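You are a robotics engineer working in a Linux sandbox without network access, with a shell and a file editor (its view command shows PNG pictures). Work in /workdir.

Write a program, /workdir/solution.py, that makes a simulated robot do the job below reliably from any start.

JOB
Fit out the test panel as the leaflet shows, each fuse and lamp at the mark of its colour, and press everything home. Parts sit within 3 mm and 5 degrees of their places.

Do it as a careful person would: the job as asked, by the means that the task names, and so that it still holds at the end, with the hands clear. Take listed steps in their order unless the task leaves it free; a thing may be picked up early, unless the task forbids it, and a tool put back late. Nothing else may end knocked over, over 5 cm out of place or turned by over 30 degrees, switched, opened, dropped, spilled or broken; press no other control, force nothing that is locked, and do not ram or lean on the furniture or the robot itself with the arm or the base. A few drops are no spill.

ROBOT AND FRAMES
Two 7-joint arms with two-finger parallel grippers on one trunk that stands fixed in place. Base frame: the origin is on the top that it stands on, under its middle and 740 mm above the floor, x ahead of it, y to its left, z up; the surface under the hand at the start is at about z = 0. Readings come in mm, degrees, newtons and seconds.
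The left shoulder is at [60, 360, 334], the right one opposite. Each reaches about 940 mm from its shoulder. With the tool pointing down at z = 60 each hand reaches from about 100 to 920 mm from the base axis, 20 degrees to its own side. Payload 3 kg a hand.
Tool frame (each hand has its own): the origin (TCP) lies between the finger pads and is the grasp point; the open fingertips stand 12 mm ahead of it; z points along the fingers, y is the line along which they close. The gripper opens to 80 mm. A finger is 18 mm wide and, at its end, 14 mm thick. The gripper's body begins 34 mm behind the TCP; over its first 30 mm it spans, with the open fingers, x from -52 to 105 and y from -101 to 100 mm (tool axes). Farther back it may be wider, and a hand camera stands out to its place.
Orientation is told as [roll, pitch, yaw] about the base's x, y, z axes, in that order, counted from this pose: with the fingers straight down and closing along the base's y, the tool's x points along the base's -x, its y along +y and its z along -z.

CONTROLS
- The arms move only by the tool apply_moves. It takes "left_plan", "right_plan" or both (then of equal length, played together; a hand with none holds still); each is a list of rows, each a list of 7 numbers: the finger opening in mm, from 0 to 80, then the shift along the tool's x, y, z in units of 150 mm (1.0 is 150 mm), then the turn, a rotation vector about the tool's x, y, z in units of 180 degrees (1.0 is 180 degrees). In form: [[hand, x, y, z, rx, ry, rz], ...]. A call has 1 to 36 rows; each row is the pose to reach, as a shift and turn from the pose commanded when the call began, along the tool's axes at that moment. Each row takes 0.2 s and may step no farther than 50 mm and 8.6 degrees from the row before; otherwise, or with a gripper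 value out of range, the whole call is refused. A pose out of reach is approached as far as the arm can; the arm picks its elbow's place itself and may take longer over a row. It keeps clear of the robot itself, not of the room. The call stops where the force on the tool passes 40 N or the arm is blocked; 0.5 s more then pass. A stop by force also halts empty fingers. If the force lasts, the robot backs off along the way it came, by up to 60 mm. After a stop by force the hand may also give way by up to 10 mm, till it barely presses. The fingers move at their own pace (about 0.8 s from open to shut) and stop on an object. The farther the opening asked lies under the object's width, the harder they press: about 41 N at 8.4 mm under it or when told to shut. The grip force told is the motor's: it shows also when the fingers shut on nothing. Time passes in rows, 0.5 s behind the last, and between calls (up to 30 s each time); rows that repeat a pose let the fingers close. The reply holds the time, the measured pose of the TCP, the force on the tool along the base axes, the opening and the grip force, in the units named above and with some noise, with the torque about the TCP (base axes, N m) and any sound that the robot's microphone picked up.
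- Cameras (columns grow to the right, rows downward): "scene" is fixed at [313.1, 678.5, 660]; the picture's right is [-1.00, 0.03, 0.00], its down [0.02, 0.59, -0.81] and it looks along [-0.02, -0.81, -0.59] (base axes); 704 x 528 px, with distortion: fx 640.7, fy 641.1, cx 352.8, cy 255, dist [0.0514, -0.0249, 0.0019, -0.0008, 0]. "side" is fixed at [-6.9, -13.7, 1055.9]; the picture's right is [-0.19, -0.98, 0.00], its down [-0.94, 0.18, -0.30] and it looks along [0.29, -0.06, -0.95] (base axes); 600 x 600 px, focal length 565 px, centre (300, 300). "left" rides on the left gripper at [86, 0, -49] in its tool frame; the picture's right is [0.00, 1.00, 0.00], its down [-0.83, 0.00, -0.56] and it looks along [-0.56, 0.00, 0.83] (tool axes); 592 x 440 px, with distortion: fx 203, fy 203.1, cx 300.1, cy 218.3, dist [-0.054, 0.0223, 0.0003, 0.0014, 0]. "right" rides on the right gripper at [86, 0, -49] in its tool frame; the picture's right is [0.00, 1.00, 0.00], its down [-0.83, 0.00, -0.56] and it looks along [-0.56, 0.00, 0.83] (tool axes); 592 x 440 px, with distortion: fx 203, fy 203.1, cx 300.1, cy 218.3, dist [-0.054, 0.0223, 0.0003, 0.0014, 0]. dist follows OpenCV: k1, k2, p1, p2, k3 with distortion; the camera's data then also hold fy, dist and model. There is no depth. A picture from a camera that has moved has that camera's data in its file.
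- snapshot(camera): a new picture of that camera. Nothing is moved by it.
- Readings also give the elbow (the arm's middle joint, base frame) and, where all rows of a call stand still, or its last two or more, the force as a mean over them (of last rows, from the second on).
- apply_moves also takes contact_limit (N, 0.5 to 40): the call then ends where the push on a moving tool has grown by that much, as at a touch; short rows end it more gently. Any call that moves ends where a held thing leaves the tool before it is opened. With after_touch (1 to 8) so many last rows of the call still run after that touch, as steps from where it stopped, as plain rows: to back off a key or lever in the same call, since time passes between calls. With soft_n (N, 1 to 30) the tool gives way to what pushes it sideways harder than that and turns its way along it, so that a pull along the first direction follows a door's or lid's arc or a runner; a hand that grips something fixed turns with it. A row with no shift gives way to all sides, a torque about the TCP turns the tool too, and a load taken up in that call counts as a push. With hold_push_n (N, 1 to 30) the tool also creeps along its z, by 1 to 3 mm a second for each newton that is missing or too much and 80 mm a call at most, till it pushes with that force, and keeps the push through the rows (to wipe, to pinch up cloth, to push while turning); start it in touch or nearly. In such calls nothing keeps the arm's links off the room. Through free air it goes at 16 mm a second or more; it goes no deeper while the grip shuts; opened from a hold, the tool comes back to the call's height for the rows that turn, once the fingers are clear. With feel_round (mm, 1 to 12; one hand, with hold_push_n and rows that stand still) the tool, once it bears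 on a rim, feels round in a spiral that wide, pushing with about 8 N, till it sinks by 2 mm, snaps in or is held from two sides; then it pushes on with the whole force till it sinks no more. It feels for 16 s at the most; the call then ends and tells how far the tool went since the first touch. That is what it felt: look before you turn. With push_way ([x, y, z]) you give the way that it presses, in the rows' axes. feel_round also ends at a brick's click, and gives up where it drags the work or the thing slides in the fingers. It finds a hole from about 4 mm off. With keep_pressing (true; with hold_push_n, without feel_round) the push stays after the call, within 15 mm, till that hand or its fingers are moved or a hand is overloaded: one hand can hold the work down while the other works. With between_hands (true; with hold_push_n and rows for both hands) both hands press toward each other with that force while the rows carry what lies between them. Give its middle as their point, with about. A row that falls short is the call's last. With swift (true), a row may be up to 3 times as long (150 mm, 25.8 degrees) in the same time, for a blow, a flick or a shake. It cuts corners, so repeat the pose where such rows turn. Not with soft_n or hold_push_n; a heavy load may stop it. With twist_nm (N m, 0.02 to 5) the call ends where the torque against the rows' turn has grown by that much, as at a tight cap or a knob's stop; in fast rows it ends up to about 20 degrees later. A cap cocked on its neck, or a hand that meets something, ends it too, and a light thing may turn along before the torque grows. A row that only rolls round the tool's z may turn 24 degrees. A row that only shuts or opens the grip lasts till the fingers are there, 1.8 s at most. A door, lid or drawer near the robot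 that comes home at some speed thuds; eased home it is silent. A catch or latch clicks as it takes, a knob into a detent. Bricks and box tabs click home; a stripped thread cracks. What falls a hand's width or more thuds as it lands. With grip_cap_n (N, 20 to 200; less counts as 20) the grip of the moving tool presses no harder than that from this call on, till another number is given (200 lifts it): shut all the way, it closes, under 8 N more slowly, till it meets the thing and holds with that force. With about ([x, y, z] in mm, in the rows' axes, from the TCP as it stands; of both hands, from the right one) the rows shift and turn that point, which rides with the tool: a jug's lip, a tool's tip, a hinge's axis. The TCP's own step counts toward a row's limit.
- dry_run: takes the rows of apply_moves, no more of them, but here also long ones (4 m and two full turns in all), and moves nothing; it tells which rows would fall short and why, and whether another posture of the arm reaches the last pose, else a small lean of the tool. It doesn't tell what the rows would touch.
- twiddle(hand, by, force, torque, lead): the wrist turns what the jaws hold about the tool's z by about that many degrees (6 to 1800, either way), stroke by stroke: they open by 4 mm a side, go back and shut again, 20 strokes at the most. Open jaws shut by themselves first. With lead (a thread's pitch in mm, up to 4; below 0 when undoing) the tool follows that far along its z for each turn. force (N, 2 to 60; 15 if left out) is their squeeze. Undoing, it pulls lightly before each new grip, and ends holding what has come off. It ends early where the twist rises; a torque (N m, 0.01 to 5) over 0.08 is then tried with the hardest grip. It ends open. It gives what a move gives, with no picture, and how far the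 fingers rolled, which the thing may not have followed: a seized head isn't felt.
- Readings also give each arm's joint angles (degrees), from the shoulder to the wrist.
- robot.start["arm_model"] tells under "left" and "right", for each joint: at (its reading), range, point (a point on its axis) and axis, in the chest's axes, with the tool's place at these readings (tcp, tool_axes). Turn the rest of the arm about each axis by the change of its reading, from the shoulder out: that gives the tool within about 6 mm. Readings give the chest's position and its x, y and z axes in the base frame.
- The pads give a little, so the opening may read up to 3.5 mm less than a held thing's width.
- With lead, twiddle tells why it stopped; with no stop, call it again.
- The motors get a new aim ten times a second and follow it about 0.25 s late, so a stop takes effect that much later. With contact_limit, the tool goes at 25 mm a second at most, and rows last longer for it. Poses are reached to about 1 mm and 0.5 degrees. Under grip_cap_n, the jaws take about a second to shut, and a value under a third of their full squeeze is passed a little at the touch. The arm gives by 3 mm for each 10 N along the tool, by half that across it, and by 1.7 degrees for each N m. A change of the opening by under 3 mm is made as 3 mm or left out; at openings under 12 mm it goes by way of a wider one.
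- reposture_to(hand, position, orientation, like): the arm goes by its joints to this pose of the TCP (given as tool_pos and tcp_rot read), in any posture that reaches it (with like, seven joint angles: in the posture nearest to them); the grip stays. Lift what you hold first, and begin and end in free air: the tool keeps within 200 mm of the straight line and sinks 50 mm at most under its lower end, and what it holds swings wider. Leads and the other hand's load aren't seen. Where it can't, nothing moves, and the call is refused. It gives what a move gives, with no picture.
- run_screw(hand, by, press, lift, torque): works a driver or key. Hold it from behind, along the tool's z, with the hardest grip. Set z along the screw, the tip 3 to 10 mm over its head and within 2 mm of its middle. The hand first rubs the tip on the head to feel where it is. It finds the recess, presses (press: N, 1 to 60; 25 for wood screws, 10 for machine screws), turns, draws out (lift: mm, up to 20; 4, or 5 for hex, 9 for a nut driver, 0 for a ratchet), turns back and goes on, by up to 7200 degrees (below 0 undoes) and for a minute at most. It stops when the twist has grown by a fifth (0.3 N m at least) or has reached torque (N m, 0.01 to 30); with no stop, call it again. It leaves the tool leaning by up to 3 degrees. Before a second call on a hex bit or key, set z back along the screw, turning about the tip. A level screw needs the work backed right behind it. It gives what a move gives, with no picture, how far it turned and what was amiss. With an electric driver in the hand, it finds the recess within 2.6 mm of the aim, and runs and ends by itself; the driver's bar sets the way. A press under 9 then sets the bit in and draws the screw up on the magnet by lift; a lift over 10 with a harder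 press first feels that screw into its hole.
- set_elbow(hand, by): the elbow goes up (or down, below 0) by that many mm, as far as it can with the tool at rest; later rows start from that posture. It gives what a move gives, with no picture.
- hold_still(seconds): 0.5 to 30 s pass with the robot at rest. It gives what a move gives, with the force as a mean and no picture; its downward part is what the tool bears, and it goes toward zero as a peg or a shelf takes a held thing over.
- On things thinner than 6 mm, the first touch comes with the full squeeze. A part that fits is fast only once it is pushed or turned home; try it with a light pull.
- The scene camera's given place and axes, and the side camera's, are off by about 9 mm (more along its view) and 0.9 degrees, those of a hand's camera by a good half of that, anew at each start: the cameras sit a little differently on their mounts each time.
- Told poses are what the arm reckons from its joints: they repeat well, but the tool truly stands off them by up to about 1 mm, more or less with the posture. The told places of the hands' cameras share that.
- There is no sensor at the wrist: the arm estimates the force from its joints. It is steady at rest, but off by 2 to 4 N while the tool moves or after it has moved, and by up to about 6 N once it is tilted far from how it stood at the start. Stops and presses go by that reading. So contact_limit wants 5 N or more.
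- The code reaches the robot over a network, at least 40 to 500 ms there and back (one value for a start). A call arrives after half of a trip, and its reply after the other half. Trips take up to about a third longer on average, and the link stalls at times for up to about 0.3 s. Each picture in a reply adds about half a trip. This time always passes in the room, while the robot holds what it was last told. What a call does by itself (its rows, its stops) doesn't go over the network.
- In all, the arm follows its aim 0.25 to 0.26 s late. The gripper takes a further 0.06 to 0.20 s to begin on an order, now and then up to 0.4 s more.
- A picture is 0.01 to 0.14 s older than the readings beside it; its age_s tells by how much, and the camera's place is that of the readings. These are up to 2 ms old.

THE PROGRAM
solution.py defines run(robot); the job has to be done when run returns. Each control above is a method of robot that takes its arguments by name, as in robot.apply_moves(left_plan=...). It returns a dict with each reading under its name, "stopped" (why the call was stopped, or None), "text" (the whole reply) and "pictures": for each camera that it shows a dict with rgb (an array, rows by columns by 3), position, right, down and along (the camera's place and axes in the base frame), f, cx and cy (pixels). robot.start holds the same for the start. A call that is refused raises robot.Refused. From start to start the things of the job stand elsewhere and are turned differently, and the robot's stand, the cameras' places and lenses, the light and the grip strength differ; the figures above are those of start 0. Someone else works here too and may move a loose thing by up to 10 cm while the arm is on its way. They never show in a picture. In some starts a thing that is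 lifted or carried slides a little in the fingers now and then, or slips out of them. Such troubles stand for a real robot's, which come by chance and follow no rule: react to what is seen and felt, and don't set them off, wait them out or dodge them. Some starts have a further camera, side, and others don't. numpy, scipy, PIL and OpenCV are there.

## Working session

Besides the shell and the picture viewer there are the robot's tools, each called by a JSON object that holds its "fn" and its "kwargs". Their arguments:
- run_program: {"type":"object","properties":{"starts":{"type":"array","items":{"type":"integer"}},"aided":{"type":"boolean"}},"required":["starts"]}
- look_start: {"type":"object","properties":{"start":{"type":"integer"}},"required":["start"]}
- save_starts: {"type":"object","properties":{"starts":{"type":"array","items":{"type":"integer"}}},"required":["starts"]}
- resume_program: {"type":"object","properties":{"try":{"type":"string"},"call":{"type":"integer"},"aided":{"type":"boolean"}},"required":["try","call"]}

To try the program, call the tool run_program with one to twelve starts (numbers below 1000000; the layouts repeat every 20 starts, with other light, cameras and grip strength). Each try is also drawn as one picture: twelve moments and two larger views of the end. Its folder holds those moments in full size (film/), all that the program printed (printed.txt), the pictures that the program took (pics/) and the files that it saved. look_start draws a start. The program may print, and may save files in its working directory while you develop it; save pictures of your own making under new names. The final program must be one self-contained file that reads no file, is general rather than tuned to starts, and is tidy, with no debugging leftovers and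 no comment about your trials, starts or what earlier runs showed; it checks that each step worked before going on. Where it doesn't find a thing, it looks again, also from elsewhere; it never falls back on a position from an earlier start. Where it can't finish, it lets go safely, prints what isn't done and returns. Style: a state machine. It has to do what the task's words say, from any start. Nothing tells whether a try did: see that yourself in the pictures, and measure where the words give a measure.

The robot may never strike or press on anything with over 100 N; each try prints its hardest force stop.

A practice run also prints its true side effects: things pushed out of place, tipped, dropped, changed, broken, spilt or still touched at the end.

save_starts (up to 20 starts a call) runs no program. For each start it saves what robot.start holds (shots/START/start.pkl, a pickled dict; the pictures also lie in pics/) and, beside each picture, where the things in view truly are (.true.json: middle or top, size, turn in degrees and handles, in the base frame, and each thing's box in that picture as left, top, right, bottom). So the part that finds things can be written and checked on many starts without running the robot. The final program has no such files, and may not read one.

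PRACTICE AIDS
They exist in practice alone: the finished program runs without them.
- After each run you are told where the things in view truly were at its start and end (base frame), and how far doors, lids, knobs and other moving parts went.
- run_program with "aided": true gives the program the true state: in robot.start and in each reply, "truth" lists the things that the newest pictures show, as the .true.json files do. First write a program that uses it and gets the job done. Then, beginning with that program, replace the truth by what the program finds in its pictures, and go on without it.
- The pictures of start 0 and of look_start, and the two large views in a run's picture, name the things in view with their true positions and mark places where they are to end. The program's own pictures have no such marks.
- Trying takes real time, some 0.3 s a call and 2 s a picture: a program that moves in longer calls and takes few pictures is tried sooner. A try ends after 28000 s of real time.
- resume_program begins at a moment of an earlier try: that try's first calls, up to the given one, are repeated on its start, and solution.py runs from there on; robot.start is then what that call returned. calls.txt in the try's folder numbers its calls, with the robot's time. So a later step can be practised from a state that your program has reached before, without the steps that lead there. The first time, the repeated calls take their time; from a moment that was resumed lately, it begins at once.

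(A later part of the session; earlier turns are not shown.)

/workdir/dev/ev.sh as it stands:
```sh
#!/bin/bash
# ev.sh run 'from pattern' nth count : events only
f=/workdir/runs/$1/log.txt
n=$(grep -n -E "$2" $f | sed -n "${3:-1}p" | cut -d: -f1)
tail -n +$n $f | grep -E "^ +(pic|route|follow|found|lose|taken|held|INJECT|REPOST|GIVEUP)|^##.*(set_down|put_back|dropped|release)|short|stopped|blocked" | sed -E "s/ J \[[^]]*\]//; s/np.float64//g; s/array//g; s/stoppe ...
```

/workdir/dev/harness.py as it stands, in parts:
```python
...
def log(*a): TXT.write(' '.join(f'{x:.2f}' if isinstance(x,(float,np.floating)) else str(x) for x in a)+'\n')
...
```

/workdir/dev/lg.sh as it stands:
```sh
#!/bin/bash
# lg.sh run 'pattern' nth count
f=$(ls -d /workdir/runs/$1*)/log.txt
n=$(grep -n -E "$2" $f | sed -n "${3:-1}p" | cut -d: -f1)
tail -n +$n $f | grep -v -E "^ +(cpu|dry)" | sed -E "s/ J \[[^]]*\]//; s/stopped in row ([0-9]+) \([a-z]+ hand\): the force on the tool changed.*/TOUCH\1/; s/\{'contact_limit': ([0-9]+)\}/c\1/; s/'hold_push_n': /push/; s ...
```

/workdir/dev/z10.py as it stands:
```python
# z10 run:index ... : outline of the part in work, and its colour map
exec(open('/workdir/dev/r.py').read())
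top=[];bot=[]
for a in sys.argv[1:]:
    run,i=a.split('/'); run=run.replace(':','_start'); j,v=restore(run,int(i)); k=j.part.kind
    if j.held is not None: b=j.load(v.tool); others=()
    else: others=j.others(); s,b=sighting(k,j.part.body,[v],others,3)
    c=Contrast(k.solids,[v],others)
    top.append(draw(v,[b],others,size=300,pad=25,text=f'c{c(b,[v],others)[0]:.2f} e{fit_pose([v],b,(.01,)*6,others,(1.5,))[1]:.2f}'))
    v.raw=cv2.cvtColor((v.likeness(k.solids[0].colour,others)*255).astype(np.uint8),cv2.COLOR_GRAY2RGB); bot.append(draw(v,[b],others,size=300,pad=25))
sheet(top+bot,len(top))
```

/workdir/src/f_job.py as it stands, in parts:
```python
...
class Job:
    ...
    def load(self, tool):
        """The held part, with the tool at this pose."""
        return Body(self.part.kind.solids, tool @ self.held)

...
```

{"fn": "run_program", "kwargs": {"starts": [47,48,49,50,51,52,53,54,55,56]}}

```text
start 47: the program ran to its end; ended at 1195 s after 3105 calls; force stops 0; side effects: none; picture: runs/027_start47/film.png
truly, at the start (base frame, mm): big can capacitor middle [325.0, -355.0, 47.0], turned -90.0 degrees; small can capacitor middle [325.0, -435.0, 41.0], turned -90.0 degrees; red fuse middle [280.0, 159.0, 24.0], turned -90.0 degrees; yellow fuse middle [280.0, 94.0, 24.0], turned -90.0 degrees; blue fuse middle [280.0, 224.0, 24.0], turned -90.0 degrees; porcelain fuse cover middle [400.0, 225.0, 33.0], turned -90.0 degrees; porcelain fuse cover middle [400.0, 160.0, 33.0], turned -90.0 degrees; porcelain fuse cover middle [400.0, 95.0, 33.0], turned -90.0 degrees; red pilot lamp middle [205.0, 95.0, 31.0], turned -90.0 degrees; yellow pilot lamp middle [205.0, 225.0, 31.0], turned -90.0 degrees; blue pilot lamp middle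 [205.0, 160.0, 31.0], turned -90.0 degrees; mushroom knob middle [410.0, -395.0, 25.0], turned -90.0 degrees; plug-in relay middle [235.0, -355.0, 40.0], turned -90.0 degrees; plug-in relay middle [235.0, -435.0, 40.0], turned -90.0 degrees; test panel leaflet middle [595.0, -120.0, 133.0], turned -90.0 degrees
truly, at the end (base frame, mm): big can capacitor middle [338.0, -178.0, 71.0], turned -91.0 degrees; small can capacitor middle [338.0, -242.0, 65.0], turned -90.0 degrees; red fuse middle [241.0, 2.0, 56.0], turned -90.0 degrees; yellow fuse middle [241.0, -56.0, 56.0], turned -90.0 degrees; blue fuse middle [241.0, -114.0, 56.0], turned -90.0 degrees; porcelain fuse cover middle [240.0, 2.0, 57.0], turned -90.0 degrees; porcelain fuse cover middle [240.0, -114.0, 57.0], turned -90.0 degrees; porcelain fuse cover middle [240.0, -56.0, 57.0], turned -90.0 degrees; red pilot lamp middle [338.0, 2.0, 56.0], turned -89.0 degrees; yellow pilot lamp middle [338.0, -56.0, 56.0], turned -90.0 degrees; blue pilot lamp middle [338.0, -114.0, 56.0], turned -90.0 degrees; mushroom knob middle [278.0, -210.0, 59.0], turned -90.0 degrees; plug-in relay middle [218.0, -242.0, 65.0], turned -90.0 degrees; plug-in relay middle [255.0, -400.0, 33.0], turned -32.0 degrees; test panel middle [280.0, -120.0, 36.0], turned -90.0 degrees; panel parts board middle [325.0, -120.0, 13.0], turned -90.0 degrees
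Not done: relay
big capacitor: PAGLXPS(326,-358,52 t0 h0)+=
relay: PAGLXPS(259,-388,32 t84 h75~)PARPR!
relay: PS+DR+D+=
relay: PARPRARPARPARPARPARPARPARPARPARPARPARPR!
relay: PS(258,-388,32 t85 h75~)PARPRARPARPARPZR

start 48: the program ran to its end; ended at 546 s after 386 calls; force stops 0; side effects: none; picture: runs/027_start48/film.png
truly, at the start (base frame, mm): big can capacitor middle [325.0, -355.0, 47.0], turned -90.0 degrees; small can capacitor middle [325.0, -435.0, 41.0], turned -90.0 degrees; red fuse middle [280.0, 159.0, 24.0], turned -90.0 degrees; yellow fuse middle [280.0, 94.0, 24.0], turned -90.0 degrees; blue fuse middle [280.0, 224.0, 24.0], turned -90.0 degrees; porcelain fuse cover middle [400.0, 225.0, 33.0], turned -90.0 degrees; porcelain fuse cover middle [400.0, 160.0, 33.0], turned -90.0 degrees; porcelain fuse cover middle [400.0, 95.0, 33.0], turned -90.0 degrees; red pilot lamp middle [205.0, 95.0, 31.0], turned -90.0 degrees; yellow pilot lamp middle [205.0, 225.0, 31.0], turned -90.0 degrees; blue pilot lamp middle [205.0, 160.0, 31.0], turned -90.0 degrees; mushroom knob middle [410.0, -395.0, 25.0], turned -90.0 degrees; plug-in relay middle [235.0, -355.0, 40.0], turned -90.0 degrees; plug-in relay middle [235.0, -435.0, 40.0], turned -90.0 degrees; test panel leaflet middle [595.0, -120.0, 133.0], turned -90.0 degrees; test panel middle [280.0, -120.0, 36.0], turned -90.0 degrees
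truly, at the end (base frame, mm): big can capacitor middle [338.0, -179.0, 71.0], turned -90.0 degrees; small can capacitor middle [338.0, -243.0, 65.0], turned -90.0 degrees; red fuse middle [241.0, 1.0, 56.0], turned -90.0 degrees; yellow fuse middle [241.0, -57.0, 56.0], turned -90.0 degrees; blue fuse middle [241.0, -115.0, 56.0], turned -90.0 degrees; porcelain fuse cover middle [240.0, 1.0, 57.0], turned -90.0 degrees; porcelain fuse cover middle [240.0, -57.0, 57.0], turned -90.0 degrees; porcelain fuse cover middle [240.0, -115.0, 57.0], turned -90.0 degrees; red pilot lamp middle [338.0, 1.0, 56.0], turned -90.0 degrees; yellow pilot lamp middle [338.0, -57.0, 56.0], turned -90.0 degrees; blue pilot lamp middle [338.0, -115.0, 56.0], turned -90.0 degrees; mushroom knob middle [278.0, -211.0, 59.0], turned -90.0 degrees; plug-in relay middle [218.0, -243.0, 65.0], turned -90.0 degrees; plug-in relay middle [218.0, -179.0, 65.0], turned -90.0 degrees; test panel middle [280.0, -121.0, 36.0], turned -90.0 degrees; panel parts board middle [325.0, -120.0, 13.0], turned -90.0 degrees
All parts are fitted and pressed home.

start 49: the program ran to its end; ended at 803 s after 439 calls; force stops 0; side effects: none; picture: runs/027_start49/film.png
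truly, at the start (base frame, mm): big can capacitor middle [325.0, -355.0, 47.0], turned -90.0 degrees; small can capacitor middle [325.0, -435.0, 41.0], turned -90.0 degrees; red fuse middle [280.0, 159.0, 24.0], turned -90.0 degrees; yellow fuse middle [280.0, 94.0, 24.0], turned -90.0 degrees; blue fuse middle [280.0, 224.0, 24.0], turned -90.0 degrees; porcelain fuse cover middle [400.0, 225.0, 33.0], turned -90.0 degrees; porcelain fuse cover middle [400.0, 160.0, 33.0], turned -90.0 degrees; porcelain fuse cover middle [400.0, 95.0, 33.0], turned -90.0 degrees; red pilot lamp middle [205.0, 95.0, 31.0], turned -90.0 degrees; yellow pilot lamp middle [205.0, 225.0, 31.0], turned -90.0 degrees; blue pilot lamp middle [205.0, 160.0, 31.0], turned -90.0 degrees; mushroom knob middle [410.0, -395.0, 25.0], turned -90.0 degrees; plug-in relay middle [235.0, -355.0, 40.0], turned -90.0 degrees; plug-in relay middle [235.0, -435.0, 40.0], turned -90.0 degrees; test panel leaflet middle [595.0, -120.0, 133.0], turned -90.0 degrees; panel parts board middle [325.0, -120.0, 13.0], turned -90.0 degrees
truly, at the end (base frame, mm): big can capacitor middle [338.0, -178.0, 71.0], turned -90.0 degrees; small can capacitor middle [338.0, -242.0, 65.0], turned -91.0 degrees; red fuse middle [242.0, 2.0, 56.0], turned -90.0 degrees; yellow fuse middle [241.0, -56.0, 56.0], turned -90.0 degrees; blue fuse middle [241.0, -114.0, 56.0], turned -90.0 degrees; porcelain fuse cover middle [241.0, -56.0, 57.0], turned -90.0 degrees; porcelain fuse cover middle [240.0, -114.0, 57.0], turned -90.0 degrees; porcelain fuse cover middle [241.0, 2.0, 57.0], turned -90.0 degrees; red pilot lamp middle [339.0, 2.0, 56.0], turned -90.0 degrees; yellow pilot lamp middle [339.0, -56.0, 56.0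], turned -89.0 degrees; blue pilot lamp middle [338.0, -114.0, 56.0], turned -89.0 degrees; mushroom knob middle [278.0, -210.0, 59.0], turned -90.0 degrees; plug-in relay middle [218.0, -241.0, 65.0], turned -90.0 degrees; plug-in relay middle [218.0, -178.0, 65.0], turned -90.0 degrees; towel middle [123.0, 600.0, 20.0], its own corners [[53.0, 643.0, 1.0], [10.0, 548.0, 16.0], [268.0, 559.0, 1.0], [219.0, 689.0, 1.0]], 28% lying open; test panel middle [280.0, -120.0, 36.0], turned -90.0 degrees
All parts are fitted and pressed home.
yellow fuse: +=PA+=

start 50: the program ran to its end; ended at 523 s after 376 calls; force stops 0; side effects: none; picture: runs/027_start50/film.png
truly, at the start (base frame, mm): big can capacitor middle [325.0, -355.0, 47.0], turned -90.0 degrees; small can capacitor middle [325.0, -435.0, 41.0], turned -90.0 degrees; red fuse middle [280.0, 159.0, 24.0], turned -90.0 degrees; yellow fuse middle [280.0, 94.0, 24.0], turned -90.0 degrees; blue fuse middle [280.0, 224.0, 24.0], turned -90.0 degrees; porcelain fuse cover middle [400.0, 225.0, 33.0], turned -90.0 degrees; porcelain fuse cover middle [400.0, 160.0, 33.0], turned -90.0 degrees; porcelain fuse cover middle [400.0, 95.0, 33.0], turned -90.0 degrees; red pilot lamp middle [205.0, 95.0, 31.0], turned -90.0 degrees; yellow pilot lamp middle [205.0, 225.0, 31.0], turned -90.0 degrees; blue pilot lamp middle [205.0, 160.0, 31.0], turned -90.0 degrees; mushroom knob middle [410.0, -395.0, 25.0], turned -90.0 degrees; plug-in relay middle [235.0, -355.0, 40.0], turned -90.0 degrees; plug-in relay middle [235.0, -435.0, 40.0], turned -90.0 degrees; test panel leaflet middle [595.0, -120.0, 133.0], turned -90.0 degrees; panel parts board middle [325.0, -120.0, 13.0],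 turned -90.0 degrees
truly, at the end (base frame, mm): big can capacitor middle [338.0, -178.0, 71.0], turned -90.0 degrees; small can capacitor middle [338.0, -242.0, 65.0], turned -90.0 degrees; red fuse middle [241.0, 2.0, 56.0], turned -90.0 degrees; yellow fuse middle [241.0, -56.0, 56.0], turned -90.0 degrees; blue fuse middle [241.0, -114.0, 56.0], turned -90.0 degrees; porcelain fuse cover middle [240.0, 2.0, 57.0], turned -90.0 degrees; porcelain fuse cover middle [240.0, -114.0, 57.0], turned -90.0 degrees; porcelain fuse cover middle [240.0, -56.0, 57.0], turned -90.0 degrees; red pilot lamp middle [338.0, 2.0, 56.0], turned -90.0 degrees; yellow pilot lamp middle [338.0, -56.0, 56.0], turned -89.0 degrees; blue pilot lamp middle [338.0, -114.0, 56.0], turned -65.0 degrees; mushroom knob middle [278.0, -210.0, 59.0], turned -90.0 degrees; plug-in relay middle [218.0, -242.0, 65.0], turned -90.0 degrees; plug-in relay middle [218.0, -178.0, 65.0], turned -90.0 degrees; towel middle [123.0, 600.0, 20.0], its own corners [[53.0, 642.0, 1.0], [11.0, 548.0, 16.0], [268.0, 559.0, 1.0], [219.0, 688.0, 1.0]], 28% lying open; test panel middle [280.0, -120.0, 36.0], turned -90.0 degrees
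All parts are fitted and pressed home.

start 51: the program ran to its end; ended at 550 s after 390 calls; force stops 0; side effects: none; picture: runs/027_start51/film.png
truly, at the start (base frame, mm): big can capacitor middle [325.0, -355.0, 47.0], turned -90.0 degrees; small can capacitor middle [325.0, -435.0, 41.0], turned -90.0 degrees; red fuse middle [280.0, 159.0, 24.0], turned -90.0 degrees; yellow fuse middle [280.0, 94.0, 24.0], turned -90.0 degrees; blue fuse middle [280.0, 224.0, 24.0], turned -90.0 degrees; porcelain fuse cover middle [400.0, 225.0, 33.0], turned -90.0 degrees; porcelain fuse cover middle [400.0, 160.0, 33.0], turned -90.0 degrees; porcelain fuse cover middle [400.0, 95.0, 33.0], turned -90.0 degrees; red pilot lamp middle [205.0, 95.0, 31.0], turned -90.0 degrees; yellow pilot lamp middle [205.0, 225.0, 31.0], turned -90.0 degrees; blue pilot lamp middle [205.0, 160.0, 31.0], turned -90.0 degrees; mushroom knob middle [410.0, -395.0, 25.0], turned -90.0 degrees; plug-in relay middle [235.0, -355.0, 40.0], turned -90.0 degrees; plug-in relay middle [235.0, -435.0, 40.0], turned -90.0 degrees; test panel leaflet middle [595.0, -120.0, 133.0], turned -90.0 degrees; panel parts board middle [325.0, -120.0, 13.0], turned -90.0 degrees
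truly, at the end (base frame, mm): big can capacitor middle [338.0, -178.0, 71.0], turned -90.0 degrees; small can capacitor middle [338.0, -242.0, 65.0], turned -90.0 degrees; red fuse middle [241.0, 2.0, 56.0], turned -90.0 degrees; yellow fuse middle [241.0, -56.0, 56.0], turned -90.0 degrees; blue fuse middle [241.0, -114.0, 56.0], turned -90.0 degrees; porcelain fuse cover middle [240.0, 2.0, 57.0], turned -90.0 degrees; porcelain fuse cover middle [240.0, -56.0, 57.0], turned -90.0 degrees; porcelain fuse cover middle [240.0, -114.0, 57.0], turned -90.0 degrees; red pilot lamp middle [338.0, 2.0, 56.0], turned -90.0 degrees; yellow pilot lamp middle [338.0, -56.0, 56.0], turned -90.0 degrees; blue pilot lamp middle [338.0, -114.0, 56.0], turned -89.0 degrees; mushroom knob middle [278.0, -210.0, 59.0], turned -90.0 degrees; plug-in relay middle [218.0, -242.0, 65.0], turned -90.0 degrees; plug-in relay middle [218.0, -178.0, 65.0], turned -90.0 degrees; towel middle [123.0, 600.0, 20.0], its own corners [[53.0, 642.0, 1.0], [11.0, 548.0, 16.0], [268.0, 559.0, 1.0], [219.0, 688.0, 1.0]], 28% lying open; test panel middle [280.0, -120.0, 36.0], turned -90.0 degrees
All parts are fitted and pressed home.

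start 52: the program ran to its end; ended at 634 s after 379 calls; force stops 0; side effects: none; picture: runs/027_start52/film.png
truly, at the start (base frame, mm): big can capacitor middle [325.0, -355.0, 47.0], turned -90.0 degrees; small can capacitor middle [325.0, -435.0, 41.0], turned -90.0 degrees; red fuse middle [280.0, 159.0, 24.0], turned -90.0 degrees; yellow fuse middle [280.0, 94.0, 24.0], turned -90.0 degrees; blue fuse middle [280.0, 224.0, 24.0], turned -90.0 degrees; porcelain fuse cover middle [400.0, 225.0, 33.0], turned -90.0 degrees; porcelain fuse cover middle [400.0, 160.0, 33.0], turned -90.0 degrees; porcelain fuse cover middle [400.0, 95.0, 33.0], turned -90.0 degrees; red pilot lamp middle [205.0, 95.0, 31.0], turned -90.0 degrees; yellow pilot lamp middle [205.0, 225.0, 31.0], turned -90.0 degrees; blue pilot lamp middle [205.0, 160.0, 31.0], turned -90.0 degrees; mushroom knob middle [410.0, -395.0, 25.0], turned -90.0 degrees; plug-in relay middle [235.0, -355.0, 40.0], turned -90.0 degrees; plug-in relay middle [235.0, -435.0, 40.0], turned -90.0 degrees; test panel leaflet middle [595.0, -120.0, 133.0], turned -90.0 degrees; panel parts board middle [325.0, -120.0, 13.0], turned -90.0 degrees
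truly, at the end (base frame, mm): big can capacitor middle [338.0, -178.0, 71.0], turned -90.0 degrees; small can capacitor middle [338.0, -242.0, 65.0], turned -90.0 degrees; red fuse middle [241.0, 2.0, 56.0], turned -90.0 degrees; yellow fuse middle [241.0, -56.0, 56.0], turned -90.0 degrees; blue fuse middle [241.0, -114.0, 56.0], turned -90.0 degrees; porcelain fuse cover middle [240.0, 2.0, 57.0], turned -90.0 degrees; porcelain fuse cover middle [240.0, -114.0, 57.0], turned -90.0 degrees; porcelain fuse cover middle [240.0, -56.0, 57.0], turned -90.0 degrees; red pilot lamp middle [338.0, 2.0, 56.0], turned -90.0 degrees; yellow pilot lamp middle [338.0, -56.0, 56.0], turned -90.0 degrees; blue pilot lamp middle [338.0, -114.0, 56.0], turned -90.0 degrees; mushroom knob middle [278.0, -210.0, 59.0], turned -90.0 degrees; plug-in relay middle [218.0, -242.0, 65.0], turned -90.0 degrees; plug-in relay middle [218.0, -178.0, 65.0], turned -90.0 degrees; towel middle [123.0, 600.0, 20.0], its own corners [[53.0, 642.0, 1.0], [11.0, 548.0, 16.0], [268.0, 559.0, 1.0], [219.0, 688.0, 1.0]], 28% lying open; test panel middle [280.0, -120.0, 36.0], turned -90.0 degrees
All parts are fitted and pressed home.

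start 53: the program ran to its end; ended at 706 s after 393 calls; force stops 0; side effects: none; picture: runs/027_start53/film.png
truly, at the start (base frame, mm): big can capacitor middle [325.0, -355.0, 47.0], turned -90.0 degrees; small can capacitor middle [325.0, -435.0, 41.0], turned -90.0 degrees; red fuse middle [280.0, 159.0, 24.0], turned -90.0 degrees; yellow fuse middle [280.0, 94.0, 24.0], turned -90.0 degrees; blue fuse middle [280.0, 224.0, 24.0], turned -90.0 degrees; porcelain fuse cover middle [400.0, 225.0, 33.0], turned -90.0 degrees; porcelain fuse cover middle [400.0, 160.0, 33.0], turned -90.0 degrees; porcelain fuse cover middle [400.0, 95.0, 33.0], turned -90.0 degrees; red pilot lamp middle [205.0, 95.0, 31.0], turned -90.0 degrees; yellow pilot lamp middle [205.0, 225.0, 31.0], turned -90.0 degrees; blue pilot lamp middle [205.0, 160.0, 31.0], turned -90.0 degrees; mushroom knob middle [410.0, -395.0, 25.0], turned -90.0 degrees; plug-in relay middle [235.0, -355.0, 40.0], turned -90.0 degrees; plug-in relay middle [235.0, -435.0, 40.0], turned -90.0 degrees; test panel leaflet middle [595.0, -120.0, 133.0], turned -90.0 degrees; panel parts board middle [325.0, -120.0, 13.0], turned -90.0 degrees
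truly, at the end (base frame, mm): big can capacitor middle [338.0, -178.0, 71.0], turned -90.0 degrees; small can capacitor middle [338.0, -243.0, 65.0], turned -90.0 degrees; red fuse middle [241.0, 2.0, 56.0], turned -90.0 degrees; yellow fuse middle [240.0, -56.0, 56.0], turned -90.0 degrees; blue fuse middle [241.0, -114.0, 56.0], turned -90.0 degrees; porcelain fuse cover middle [240.0, -56.0, 57.0], turned -90.0 degrees; porcelain fuse cover middle [240.0, -114.0, 57.0], turned -90.0 degrees; porcelain fuse cover middle [241.0, 2.0, 57.0], turned -90.0 degrees; red pilot lamp middle [339.0, 2.0, 56.0], turned -90.0 degrees; yellow pilot lamp middle [338.0, -56.0, 56.0], turned -71.0 degrees; blue pilot lamp middle [338.0, -114.0, 56.0], turned -90.0 degrees; mushroom knob middle [278.0, -210.0, 59.0], turned -90.0 degrees; plug-in relay middle [219.0, -242.0, 65.0], turned -90.0 degrees; plug-in relay middle [218.0, -178.0, 65.0], turned -90.0 degrees; test panel middle [280.0, -120.0, 36.0], turned -90.0 degrees; panel parts board middle [325.0, -120.0, 13.0], turned -90.0 degrees
All parts are fitted and pressed home.
yellow fuse: PA+=

start 54: the program ran to its end; ended at 580 s after 408 calls; force stops 0; side effects: none; picture: runs/027_start54/film.png
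truly, at the start (base frame, mm): big can capacitor middle [325.0, -355.0, 47.0], turned -90.0 degrees; small can capacitor middle [325.0, -435.0, 41.0], turned -90.0 degrees; red fuse middle [280.0, 159.0, 24.0], turned -90.0 degrees; yellow fuse middle [280.0, 94.0, 24.0], turned -90.0 degrees; blue fuse middle [280.0, 224.0, 24.0], turned -90.0 degrees; porcelain fuse cover middle [400.0, 225.0, 33.0], turned -90.0 degrees; porcelain fuse cover middle [400.0, 160.0, 33.0], turned -90.0 degrees; porcelain fuse cover middle [400.0, 95.0, 33.0], turned -90.0 degrees; red pilot lamp middle [205.0, 95.0, 31.0], turned -90.0 degrees; yellow pilot lamp middle [205.0, 225.0, 31.0], turned -90.0 degrees; blue pilot lamp middle [205.0, 160.0, 31.0], turned -90.0 degrees; mushroom knob middle [410.0, -395.0, 25.0], turned -90.0 degrees; plug-in relay middle [235.0, -355.0, 40.0], turned -90.0 degrees; plug-in relay middle [235.0, -435.0, 40.0], turned -90.0 degrees; test panel leaflet middle [595.0, -120.0, 133.0], turned -90.0 degrees; panel parts board middle [325.0, -120.0, 13.0], turned -90.0 degrees
truly, at the end (base frame, mm): big can capacitor middle [338.0, -178.0, 71.0], turned -90.0 degrees; small can capacitor middle [338.0, -242.0, 65.0], turned -90.0 degrees; red fuse middle [241.0, 2.0, 56.0], turned -90.0 degrees; yellow fuse middle [241.0, -56.0, 56.0], turned -90.0 degrees; blue fuse middle [241.0, -114.0, 56.0], turned -90.0 degrees; porcelain fuse cover middle [240.0, 2.0, 57.0], turned -90.0 degrees; porcelain fuse cover middle [240.0, -114.0, 57.0], turned -90.0 degrees; porcelain fuse cover middle [240.0, -56.0, 57.0], turned -90.0 degrees; red pilot lamp middle [338.0, 2.0, 56.0], turned -90.0 degrees; yellow pilot lamp middle [338.0, -56.0, 56.0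], turned -88.0 degrees; blue pilot lamp middle [338.0, -114.0, 56.0], turned -90.0 degrees; mushroom knob middle [278.0, -210.0, 59.0], turned -90.0 degrees; plug-in relay middle [218.0, -242.0, 65.0], turned -90.0 degrees; plug-in relay middle [218.0, -178.0, 65.0], turned -90.0 degrees; towel middle [123.0, 600.0, 20.0], its own corners [[53.0, 643.0, 1.0], [10.0, 548.0, 16.0], [268.0, 559.0, 1.0], [219.0, 689.0, 1.0]], 28% lying open; test panel middle [280.0, -120.0, 36.0], turned -90.0 degrees
All parts are fitted and pressed home.
yellow fuse: +ap=
red fuse: +ap=

start 55: the program ran to its end; ended at 597 s after 390 calls; force stops 0; side effects: none; picture: runs/027_start55/film.png
truly, at the start (base frame, mm): big can capacitor middle [325.0, -355.0, 47.0], turned -90.0 degrees; small can capacitor middle [325.0, -435.0, 41.0], turned -90.0 degrees; red fuse middle [280.0, 159.0, 24.0], turned -90.0 degrees; yellow fuse middle [280.0, 94.0, 24.0], turned -90.0 degrees; blue fuse middle [280.0, 224.0, 24.0], turned -90.0 degrees; porcelain fuse cover middle [400.0, 225.0, 33.0], turned -90.0 degrees; porcelain fuse cover middle [400.0, 160.0, 33.0], turned -90.0 degrees; porcelain fuse cover middle [400.0, 95.0, 33.0], turned -90.0 degrees; red pilot lamp middle [205.0, 95.0, 31.0], turned -90.0 degrees; yellow pilot lamp middle [205.0, 225.0, 31.0], turned -90.0 degrees; blue pilot lamp middle [205.0, 160.0, 31.0], turned -90.0 degrees; mushroom knob middle [410.0, -395.0, 25.0], turned -90.0 degrees; plug-in relay middle [235.0, -355.0, 40.0], turned -90.0 degrees; plug-in relay middle [235.0, -435.0, 40.0], turned -90.0 degrees; test panel leaflet middle [595.0, -120.0, 133.0], turned -90.0 degrees; test panel middle [280.0, -120.0,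 36.0], turned -90.0 degrees
truly, at the end (base frame, mm): big can capacitor middle [338.0, -178.0, 71.0], turned -90.0 degrees; small can capacitor middle [338.0, -242.0, 65.0], turned -90.0 degrees; red fuse middle [240.0, 2.0, 56.0], turned -90.0 degrees; yellow fuse middle [241.0, -56.0, 56.0], turned -90.0 degrees; blue fuse middle [241.0, -114.0, 56.0], turned -90.0 degrees; porcelain fuse cover middle [240.0, 2.0, 57.0], turned -90.0 degrees; porcelain fuse cover middle [240.0, -114.0, 57.0], turned -90.0 degrees; porcelain fuse cover middle [240.0, -56.0, 57.0], turned -90.0 degrees; red pilot lamp middle [338.0, 2.0, 56.0], turned -90.0 degrees; yellow pilot lamp middle [338.0, -56.0, 56.0], turned -90.0 degrees; blue pilot lamp middle [338.0, -114.0, 56.0], turned -89.0 degrees; mushroom knob middle [278.0, -210.0, 59.0], turned -90.0 degrees; plug-in relay middle [218.0, -242.0, 65.0], turned -90.0 degrees; plug-in relay middle [218.0, -178.0, 65.0], turned -90.0 degrees; towel middle [123.0, 600.0, 20.0], its own corners [[53.0, 642.0, 1.0], [11.0, 548.0, 16.0], [268.0, 559.0, 1.0], [219.0, 688.0, 1.0]], 28% lying open; test panel middle [280.0, -120.0, 36.0], turned -90.0 degrees
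All parts are fitted and pressed home.

start 56: the program ran to its end; ended at 795 s after 508 calls; force stops 0; side effects: none; picture: runs/027_start56/film.png
truly, at the start (base frame, mm): big can capacitor middle [325.0, -355.0, 47.0], turned -90.0 degrees; small can capacitor middle [325.0, -435.0, 41.0], turned -90.0 degrees; red fuse middle [280.0, 159.0, 24.0], turned -90.0 degrees; yellow fuse middle [280.0, 94.0, 24.0], turned -90.0 degrees; blue fuse middle [280.0, 224.0, 24.0], turned -90.0 degrees; porcelain fuse cover middle [400.0, 225.0, 33.0], turned -90.0 degrees; porcelain fuse cover middle [400.0, 160.0, 33.0], turned -90.0 degrees; porcelain fuse cover middle [400.0, 95.0, 33.0], turned -90.0 degrees; red pilot lamp middle [205.0, 95.0, 31.0], turned -90.0 degrees; yellow pilot lamp middle [205.0, 225.0, 31.0], turned -90.0 degrees; blue pilot lamp middle [205.0, 160.0, 31.0], turned -90.0 degrees; mushroom knob middle [410.0, -395.0, 25.0], turned -90.0 degrees; plug-in relay middle [235.0, -355.0, 40.0], turned -90.0 degrees; plug-in relay middle [235.0, -435.0, 40.0], turned -90.0 degrees; test panel leaflet middle [595.0, -120.0, 133.0], turned -90.0 degrees; panel parts board middle [325.0, -120.0, 13.0], turned -90.0 degrees
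truly, at the end (base frame, mm): big can capacitor middle [338.0, -178.0, 71.0], turned -90.0 degrees; small can capacitor middle [338.0, -242.0, 65.0], turned -90.0 degrees; red fuse middle [241.0, 2.0, 56.0], turned -90.0 degrees; yellow fuse middle [240.0, -56.0, 56.0], turned -90.0 degrees; blue fuse middle [240.0, -114.0, 56.0], turned -90.0 degrees; porcelain fuse cover middle [240.0, 2.0, 57.0], turned -90.0 degrees; porcelain fuse cover middle [240.0, -114.0, 57.0], turned -90.0 degrees; porcelain fuse cover middle [240.0, -56.0, 57.0], turned -90.0 degrees; red pilot lamp middle [338.0, 2.0, 56.0], turned -90.0 degrees; yellow pilot lamp middle [338.0, -56.0, 56.0], turned -90.0 degrees; blue pilot lamp middle [338.0, -114.0, 56.0], turned -90.0 degrees; mushroom knob middle [278.0, -210.0, 59.0], turned -90.0 degrees; plug-in relay middle [218.0, -242.0, 65.0], turned -90.0 degrees; plug-in relay middle [218.0, -178.0, 65.0], turned -90.0 degrees; towel middle [123.0, 600.0, 20.0], its own corners [[53.0, 643.0, 1.0], [10.0, 548.0, 16.0], [268.0, 559.0, 1.0], [219.0, 689.0, 1.0]], 28% lying open; test panel middle [280.0, -120.0, 36.0], turned -90.0 degrees
All parts are fitted and pressed home.
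relay: PAGLXPS(293,-405,25 t90 h-55)PAPA+DRPA+=
```

```bash
cd /workdir && dev/ev.sh 027_start47 'relay dropped' 1 30 200; echo ...; grep -E "^ +route" runs/027_start47/log.txt | tail -24 | sed -E "s/np.float64//g; s/array//g; s/ +/ /g; s/\[ /[/g; s/\.,/,/g; s/\.\]/]/g; s/, /,/g" | cut -c1-130 | uniq | head -20
```

```text
## relay dropped
 found relay (259,-388,32 t84 h75~)
 route (259,-388,32 t84 h75~) stage 1 dry 3 effort 2403 None
 route (259,-388,32 t84 h75~) stage 2 dry 12 effort 1886 ('right',33,40,([258,-395,37,-112,25,-21]),([351,-484,30,-0,20,-0]))
 mv 395 r 17 [265.9 -390.4 115.9] [-0.6 25. -77.4] F [-1.6 2.3 -0.8] w 39.70 right hand out of reach,approached as far as the arm can: row 12 (row 12: joint 4 at its end (1 is at the shoulder); short 
 REPOSTURE right 
 mv 398 r 17 [281.7 -400.7 118.3] [0.1 24.5 -89. ] F [-1.5 2. -0.9] w 39.70 right hand out of reach,approached as far as the arm can: row 13 (row 13: joint 4 at its end (1 is at the shoulder); short b
 route (259,-388,32 t84 h75~) stage 1 dry 3 effort 2403 None
 route (259,-388,32 t84 h75~) stage 2 dry 620 effort 40000 None
 REPOSTURE right 
 lose relay 0.45
 found relay (258,-388,32 t85 h75~)
 route (235,-356,52 t0 h-1) stage 0 dry 24 effort 1501 None
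 route (235,-356,52 t0 h-1) stage 1 dry 40 effort 40000 None
 route (235,-356,52 t0 h-1) stage 2 dry 16 effort 2252 ('right',27,34,([237,-356,62,-1,60,-0]),([373,-502,30,45,-30,0]))
111: follow 1 (235,-355,52 t0 h0) off 1.03 score 0.89
112: taken score 0.83
113: held True [-0.8 0.4 -51.8 0.4 -2.8 -1.1]
## relay set_down
114: held True [51.7 -0.2 -3.2 -0.5 -89.8 -0.1]
 mv 1124 r 12 c6 [374. -502.6 33.3] [-0.9 -27.4 45.3] F [-0.3 1.8 1.3] w 27.30 TOUCH11
 REPOSTURE right 
 route (382,-495,30 t90 h-135~) stage 1 dry 10 effort 1101 ('right',27,41,([385,-491,30,45,-30,-0]),([391,-485,47,-60,60,0]))
117: follow 3 (381,-496,28 t90 h-136) off 2.71 score 0.85
118: follow 1 (381,-495,28 t90 h-136) off 0.56 score 0.82
119: taken score 0.83
120: held True [35.6 0.9 -0.1 0.6 -89.7 0.7]
## relay set_down
121: held True [0. 0.3 -36. 0.1 0. 1.1]
 mv 1160 r 13 c6 [390.1 -485.1 46.5] [-1.5 59.7 -60.9] F [-0.1 1.5 1.2] w 27.30 TOUCH11
...
 route (258,-388,32 t85 h75~) stage 1 dry 7 effort 10317 None
 route (258,-388,32 t85 h75~) stage 2 dry 115 effort 13002 ('right',33,40,([261,-384,37,86,23,21]),([371,-408,30,-45,30,-0]))
 route (258,-388,32 t85 h75~) stage 1 dry 7 effort 10317 None
 route (258,-388,32 t85 h75~) stage 2 dry 106 effort 12592 ('right',33,40,([259,-391,37,84,18,20]),([365,-403,30,-45,25,-0]))
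 route (258,-388,32 t85 h75~) stage 1 dry 7 effort 10317 None
 route (258,-388,32 t85 h75~) stage 2 dry 103 effort 12352 ('right',33,40,([261,-384,37,86,23,21]),([371,-408,30,-45,30,-0]))
 route (258,-388,32 t85 h75~) stage 1 dry 7 effort 10317 None
 route (258,-388,32 t85 h75~) stage 2 dry 109 effort 12790 ('right',33,40,([261,-384,37,86,23,21]),([371,-408,30,-45,30,-0]))
 route (258,-388,32 t85 h75~) stage 1 dry 7 effort 10317 None
 route (258,-388,32 t85 h75~) stage 2 dry 115 effort 13030 ('right',33,40,([261,-384,37,86,23,21]),([371,-408,30,-45,30,-0]))
 route (258,-388,32 t85 h75~) stage 1 dry 7 effort 10317 None
 route (258,-388,32 t85 h75~) stage 2 dry 106 effort 12599 ('right',33,40,([259,-391,37,84,18,20]),([365,-403,30,-45,25,-0]))
 route (258,-388,32 t85 h75~) stage 1 dry 7 effort 10317 None
 route (258,-388,32 t85 h75~) stage 2 dry 100 effort 12170 ('right',33,40,([259,-391,37,84,18,20]),([365,-403,30,-45,25,-0]))
 route (258,-388,32 t85 h75~) stage 1 dry 7 effort 10317 None
 route (258,-388,32 t85 h75~) stage 2 dry 89 effort 40000 None
 route (258,-388,32 t85 h75~) stage 1 dry 7 effort 9724 None
 route (258,-388,32 t85 h75~) stage 2 dry 24 effort 4428 ('right',33,47,([261,-384,38,83,19,20]),([372,-406,30,-45,25,0]))
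 route (258,-388,32 t85 h75~) stage 1 dry 7 effort 9724 None
 route (258,-388,32 t85 h75~) stage 2 dry 128 effort 12311 ('right',33,40,([259,-391,37,85,24,21]),([367,-402,30,-45,30,0]))
```

```bash
cd /workdir && awk '/^## relay approach/{n++} n>=6 && n<=8' runs/027_start47/log.txt | grep -E "^ +mv|REPOST|route" | sed -E "s/np.float64//g; s/array//g; s/ +/ /g; s/\[ /[/g; s/right hand out of reach, approached as far as the arm can: //; s/\(1 is at the shoulder\)//" | cut -c1-200 | head -24; tail -40 runs/027_start47/log.txt | grep -E "^ +mv|REPOST" | sed -E "s/ +/ /g; s/\[ /[/g; s/right hand out of reach, approached as far as the arm can: //; s/\(1 is at the shoulder\)//" | cut -c1-200 | head -8;  python - <<'EOF'
import pickle
s=pickle.load(open('/workdir/runs/027_start47/log.pkl','rb'))[1]
print([j['range'] for j in s['arm_model']['right']['joints']] if 'joints' in s['arm_model']['right'] else s['arm_model']['right'])
EOF
```

```text
 mv 1272 r 2 [216. -242.4 118.2] [-0.2 30.3 0. ] F [0.1 2.1 -1.6] w 47.20 J [3 -19 28 174 28 55 6] 
 mv 1273 r 15 [238.3 -309.7 117.6] [0. 22.3 38.9] F [-0.4 2.8 -1.1] w 47.20 J [-34 -78 90 174 68 88 -64] row 7 (row 7: the arm would meet the robot's body; short by 5.0 mm and 3.0 degrees)
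 mv 1274 r 10 [238.1 -309.8 240.2] [0.1 22.3 38.8] F [0.4 2.2 -0.7] w 47.20 J [-34 -84 60 169 40 100 -65] 
 REPOSTURE right 
 mv 1276 r 14 [296.7 -396.1 131. ] [0.2 17.3 54.9] F [0.5 2.3 0.2] w 47.20 J [46 -39 -60 174 -59 59 -13] row 9 (row 9: the arm would meet the robot's body; short by 5.0 mm and 2.0 degrees)
 route (258,-388,32 t85 h75~) stage 1 dry 7 effort 10317 None
 mv 1391 r 5 [296.5 -395.6 240.6] [0.3 17.3 54.8] F [-1.2 3.2 -1.6] w 47.20 J [42 -59 -42 169 -44 84 -20] 
 mv 1392 r 10 [370.1 -419.8 240.6] [-0.1 24.8 -0.1] F [-1.9 1.5 -0.9] w 47.20 J [45 -30 -53 149 -23 78 12] 
 mv 1393 r 2 [370. -419.8 240.6] [-0.1 24.7 -0.1] F [-2. 1.7 -1. ] w 47.20 J [45 -30 -53 149 -23 78 12] 
 REPOSTURE right 
 route (258,-388,32 t85 h75~) stage 2 dry 122 effort 11804 ('right', 33, 40, ([261., -384., 37., 86., 23., 21.]), ([371., -408., 30., -45., 30., -0.]))
 mv 1406 r 13 [290.8 -393.7 122.4] [0. 23.9 62.3] F [0.1 2.4 -0.3] w 40.20 J [49 -32 -57 174 -60 58 -15] row 9 (row 9: the arm would meet the robot's body; short by 4.0 mm and 2.0 degrees)
 mv 1407 r 9 [290.6 -393.5 239.8] [0. 23.8 62.4] F [0.1 2. -1.5] w 40.20 J [44 -56 -39 169 -45 86 -24] 
 REPOSTURE right 
 mv 1409 r 13 [290.8 -393.7 122.7] [-0.2 23.6 62.2] F [-0.6 2.1 1.2] w 40.20 J [49 -33 -57 174 -60 59 -15] row 9 (row 9: the arm would meet the robot's body; short by 5.0 mm and 2.0 degrees)
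 route (258,-388,32 t85 h75~) stage 1 dry 7 effort 10317 None
 route (258,-388,32 t85 h75~) stage 2 dry 115 effort 12725 ('right', 33, 40, ([261., -384., 37., 86., 23., 21.]), ([371., -408., 30., -45., 30., -0.]))
 mv 1532 r 5 [290.7 -393.7 122.7] [-0.2 23.6 62.1] F [-0.4 2. 1.2] w 40.20 J [49 -32 -57 174 -60 59 -15] row 1 (row 1: the arm would meet the robot's body; short by 14.0 mm and 6.0 degrees)
 mv 1533 r 9 [290.6 -393.9 239.7] [-0.2 23.6 62.1] F [1.5 2.4 -0.8] w 40.20 J [44 -57 -39 169 -46 87 -23] 
 REPOSTURE right 
 mv 1535 r 13 [291.3 -392.9 121.8] [-0.1 23.4 62.1] F [-0.1 2.3 0.2] w 40.20 J [50 -33 -58 174 -60 59 -15] row 9 (row 9: the arm would meet the robot's body; short by 4.0 mm and 2.0 degrees)
 route (258,-388,32 t85 h75~) stage 1 dry 7 effort 10317 None
 route (258,-388,32 t85 h75~) stage 2 dry 109 effort 12616 ('right', 33, 40, ([261., -384., 37., 86., 23., 21.]), ([371., -408., 30., -45., 30., -0.]))
 mv 3098 r 5 [289.8 -398.2 122.7] [0. 24. 61.8] F [0.8 1.5 0.7] w 47.00 J [49 -33 -58 174 -60 59 -15] row 1 (row 1: the arm would meet the robot's body; short by 13.0 mm and 5.0 degrees)
 mv 3099 r 9 [289.1 -399.2 239.8] [0.1 24. 61.9] F [-1.6 1.4 -2.1] w 47.00 J [43 -56 -39 169 -46 87 -24] 
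 REPOSTURE right 
 mv 3101 r 13 [293.8 -394.3 125.9] [0. 20.7 58.6] F [-0.1 1.6 0.9] w 47.00 J [48 -35 -59 174 -60 59 -14] row 9 (row 9: the arm would meet the robot's body; short by 9.0 mm and 4.0 degrees)
 mv 3102 r 5 [293. -395. 239.7] [0. 20.7 58.6] F [0.8 1.2 -2.2] w 47.00 J [43 -58 -41 169 -45 86 -21] 
 mv 3103 r 10 [369.6 -420.2 240.2] [0. 25.2 0.1] F [-0.1 0.9 -1. ] w 47.00 J [45 -29 -53 149 -23 78 12] 
 mv 3104 r 2 [369.6 -420.1 240.2] [0. 25.1 0.2] F [-0.1 1. -1.1] w 47.00 J [45 -29 -53 149 -23 78 12] 
 REPOSTURE right 
{'at': [-1.56, -1.76, 0.68, 125.58, 0.07, 56.25, -0.86], 'range': [[-164.0, 164.0], [-99.0, 99.0], [-164.0, 164.0], [6.0, 174.0], [-164.0, 164.0], [-33.0, 179.0], [-209.0, 119.0]], 'point': [[60.0, -360.0, 0.0], [60.0, -360.0, 0.0], [50.3, -359.7, 315.9], [132.8, -361.0, 318.4], [497.7, -366.7, 173.2], [497.7, -366.7, 173.2], [585.5, -368.0, 66.1]], 'axis': [[0.0, 0.0, 1.0], [0.0272, 0.9996, 0.0], [-0.0307, 0.0008, 0.9995], [0.0154, 0.9999, -0.0004], [0.8307, -0.013, -0.5566], [0.016, 0.9999, 0.0006], [-0.0012, 0.0006, -1.0]], 'slides': [False, False, False, False, False, False, False], 'tcp': [585.4, -368.0, -33.9], 'tool_axes': [[-1.0, 0.0011, 0.0012], [0.0011, 1.0, 0.0006], [-0.0012, 0.0006, -1.0]]}
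```

```bash
cd /workdir && dev/lg.sh 027_start49 '## yellow fuse align' 1 48 140 | grep -v "^##"; echo; dev/lg.sh 027_start54 '## yellow fuse align' 1 36 140 | grep -v "^##"
```

```text
26: held True [4. -0.8 -15.5 2.9 -0.1 -179.2]
26: panel True [279. -119.7 35.4 0. ] seat [239. -55.7 48.4]
 mv 81 l 2 c8 [235.3 -55.1 99.7] [0.2 2.1 -0.8] F [0.2 0.5 -0.1] w 12.70 
 mv 82 l 5 c8 [235.4 -54.5 81.2] [0.2 2.1 -0.8] F [0.6 0.3 -1.9] w 12.70 
27: held True [3.4 -0.7 -15.7 -0. -0.1 -179.1]
27: panel True [278.8 -119.7 35.4 0. ] seat [238.8 -55.7 48.4]
 mv 84 l 2 c8 [235.4 -54.5 81.3] [0.2 2.1 -0.8] F [0.8 0.3 -2.1] w 12.70 
 mv 85 l 9 c6 [235.6 -55.6 66.9] [0.2 2.1 -0.5] F [0.2 0.2 -2. ] w 12.70 TOUCH9
 mv 86 l 14 {push22, s3} [236.4 -55.4 63.2] [-0.1 1.9 -0.5] F [-1. 3.2 23.5] w 12.70 
 off_seat [1.2 -0.9 0.4] sup 0.18
 mv 87 l 6 {push5, s3} [236.4 -55.4 63.2] [0.1 1.9 -0.5] F [0.6 -0.1 5.6] w 12.70 
 mv 88 l 14 {push25, s3} [236.4 -55.4 63.1] [-0.2 1.8 -0.5] F [-2.3 1.7 25.6] w 12.70 
 off_seat [1.2 -1. 0.6] sup 0.18
 mv 89 l 6 {push5, s3} [236.4 -55.4 63.1] [0.1 1.8 -0.5] F [0.3 -0.2 5.3] w 12.70 
 mv 90 l 3 [236.3 -55.4 63.2] [0.1 1.6 -0.5] F [-0.6 0.8 -1. ] w 20.80 
 mv 91 l 4 [235.6 -54.4 95.5] [0.2 2. -0.5] F [-0.5 -0.1 -1.7] w 20.80 
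28: panel True [279. -119.9 35.5 0. ] seat [239. -55.9 48.5]
 off_seat [0.1 0.2 6.1] sup 0.92
 route (240,-56,54 t0 h-180~) stage 0 dry 2 effort 289 ('left', 13, 27, ([240., -56., 60., 0., 5., 0.]), ([239., -56., 61., 0., 5., 0.]))
 mv 95 l 2 [239.3 -56.1 90.1] [-0.3 5. 0.3] F [-2.2 2. 0.6] w 26.70 
 mv 97 l 2 [240.1 -85.9 90.8] [0.2 4.8 0.3] F [-0.9 2.1 0. ] w 26.70 
 mv 99 l 3 [239.7 -25.6 90.6] [0.1 4.8 0.3] F [-1.3 -0.9 0.9] w 26.70 
31: follow 3 (235,-56,59 t7 h180~) off 6.34 score 0.67
 route (235,-56,59 t7 h180~) stage 0 dry 3 effort 310 ('left', 13, 27, ([236., -56., 65., -0., 12., -0.]), ([239., -56., 61., 0., 5., 0.]))
 mv 104 l 2 [239.5 -25.5 94.5] [0.1 4.8 0.3] F [-1.8 -0.4 0. ] w 26.70 
 mv 105 l 3 [235.6 -56.4 94.9] [0. 12.2 0.1] F [-0.1 -1.8 2. ] w 26.70 
 mv 107 l 2 [236.2 -85.7 94.4] [0. 12.2 0.1] F [-0.7 -0.2 -1.2] w 26.70 
 mv 109 l 3 [236.4 -25.7 94.7] [-0.1 12.2 0.2] F [-1.3 -1.3 -0.9] w 26.70 
34: follow 3 (235,-56,60 t7 h180~) off 1.56 score 0.56
 mv 111 l 2 [235.9 -55.8 96.2] [-0.1 12.2 -0.3] F [-1. 2. -1.] w 26.70 
 mv 113 l 2 [235.6 -85.2 95.7] [0. 12.2 -0.3] F [0.5 0.4 0.9] w 26.70 
 mv 115 l 3 [235.8 -25.7 96.4] [-0.2 12.2 -0.3] F [0.1 -1.5 1. ] w 26.70 
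37: follow 3 (235,-56,60 t7 h180~) off 0.38 score 0.58
 mv 117 l 2 [235.8 -55.9 96.1] [-0.1 12.2 -0.3] F [-1.5 -0.1 0.2] w 26.70 
 mv 118 l 8 c10 [235.4 -56. 65.8] [-0.1 12.2 -0.3] F [-0.5 -1.1 1.4] w 26.70 
 mv 120 l 3 [235.4 -55.7 65.8] [-0.1 12.2 0.2] F [-0.3 0.6 1.3] w 12.70 
 off_seat [5.3 4.4 7.3] sup 0.82
 taken score 0.53

26: held True [-0.7 1.1 -12.3 -0. 0.1 -0. ]
26: panel True [279.5 -119.4 35.3 0. ] seat [239.5 -55.4 48.3]
 mv 81 l 6 c8 [240.2 -56.4 78. ] [0.1 0. 0.3] F [0.3 -0.4 0.6] w 12.60 
27: held True [-0.7 1.1 -12.4 -0. 0.1 -0.2]
27: panel True [279.7 -119.3 35.4 0. ] seat [239.7 -55.4 48.4]
 mv 83 l 2 c8 [240.2 -56.3 78.1] [0.1 0. 0.3] F [0.2 -0.5 0.7] w 12.60 
 mv 84 l 9 c6 [241.4 -56.1 66.1] [0.1 0. 0.1] F [-0.7 -0.7 1.4] w 12.60 TOUCH7
 mv 85 l 14 {push22, s3} [241. -56.1 62.3] [-0.5 -0.7 0. ] F [-2.6 0.7 22.9] w 12.60 
 off_seat [0.8 1.5 0.8] sup 0.45
 mv 86 l 6 {push5, s3} [241. -56. 62.3] [-0.4 -0.6 0. ] F [0.1 -2.5 5. ] w 12.60 
 mv 87 l 14 {push25, s3} [241. -56.1 62.2] [-0.7 -0.8 0. ] F [-0.6 0.7 25.7] w 12.60 
 off_seat [0.8 1.4 1. ] sup 0.45
 mv 88 l 6 {push5, s3} [240.9 -56. 62.2] [-0.4 -0.8 0. ] F [-0.2 -2.4 4.6] w 12.60 
 mv 89 l 14 {push28, s3} [240.9 -56.1 62.1] [-0.7 -0.9 0. ] F [-1.3 2.7 30.8] w 12.60 
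 off_seat [0.7 1.3 1.1] sup 0.45
 mv 90 l 6 {push5, s3} [240.9 -56. 62.1] [-0.4 -0.8 0. ] F [-0.4 -2.4 4.9] w 12.60 
 mv 91 l 5 c12 [239.1 -55.4 78.2] [0.6 0.1 0.4] F [0.8 0.1 -0.9] w 12.60 
28: held True [1.3 1.3 -11.8 0.4 -6.2 -0. ]
28: panel True [280. -119.2 35.4 0. ] seat [240. -55.2 48.4]
 mv 93 l 2 c8 [240.4 -56.2 77.4] [0. 6.3 -0.1] F [-1.4 0.1 -0.8] w 12.60 
 mv 94 l 9 c6 [240.7 -56.1 64.3] [0. 6.2 0. ] F [-1. -0.1 0.2] w 12.60 TOUCH8
 mv 95 l 14 {push22, s3} [240.6 -56.1 59.2] [0. 6.3 0. ] F [-2.5 2.7 22. ] w 12.60 heard: snap
 off_seat [0.8 -1. 0.2] sup 0.45
 mv 96 l 6 {push5, s3} [240.6 -56.1 59.2] [0. 6.4 -0.1] F [0.9 -3. 4.9] w 12.60 
 mv 97 l 3 [240.6 -56.1 59.2] [0. 6.4 0. ] F [0. 0.4 -1.1] w 20.60 
 mv 98 l 4 [239.7 -54.2 90.3] [0.3 6.8 0. ] F [0.6 -0.3 -1.5] w 20.60 
29: panel True [279.6 -119.5 35.4 0. ] seat [239.6 -55.5 48.4]
 off_seat [0.2 0.1 0.3] sup 0.98
```

```bash
cd /workdir && dev/lg.sh 027_start49 '## yellow fuse plan' 1 22 140 | grep -v "^##" | head -16; python dev/z10.py 027:49/23 027:49/24 027:49/25 027:49/26 027:49/27
```

```text
 route (279,94,23 t0 h180) stage 0 dry 3 effort 232 ('left', 13, 27, ([279., 94., 29., -0., 0., -0.]), ([239., -56., 61., 0., -0., 0.]))
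 mv 70 l 7 [279.4 94. 89.8] [0.2 4.8 -0.4] F [-0.3 -0.7 -0.4] w 27.60 
23: follow 1 (279,94,23 t0 h-180) off 0.61 score 0.86
 mv 72 l 2 [279.4 94.3 59.3] [0.2 0.2 0.1] F [1.1 1.3 0.2] w 27.60 
 mv 73 l 8 c10 [278.6 94.4 29. ] [0.2 0.2 0.1] F [0.2 -1.8 -0.9] w 27.60 
 mv 75 l 3 [278.5 94.6 29. ] [0.2 0.2 0.1] F [0. -1.1 -1.2] w 12.70 
 off_seat [155.4 -32.4 0.1] sup 0.82
 taken score 0.80
 mv 76 l 6 c9 [278.6 94. 46.9] [0.2 0.2 0.1] F [1.7 -0.4 -1.7] w 12.70 
 mv 77 l 3 [278.7 94.3 99.2] [0.2 0.2 0.2] F [0.3 0.5 -0.3] w 12.70 
25: held True [0.1 -0.6 -13.4 0.1 -0. 180. ]
 mv 79 l 5 [238.9 -55.4 100. ] [0.1 0.2 0.1] F [-0.5 0.2 0. ] w 12.70 
26: held True [4. -0.8 -15.5 2.9 -0.1 -179.2]
26: panel True [279. -119.7 35.4 0. ] seat [239. -55.7 48.4]
 mv 81 l 2 c8 [235.3 -55.1 99.7] [0.2 2.1 -0.8] F [0.2 0.5 -0.1] w 12.70 
 mv 82 l 5 c8 [235.4 -54.5 81.2] [0.2 2.1 -0.8] F [0.6 0.3 -1.9] w 12.70 
```

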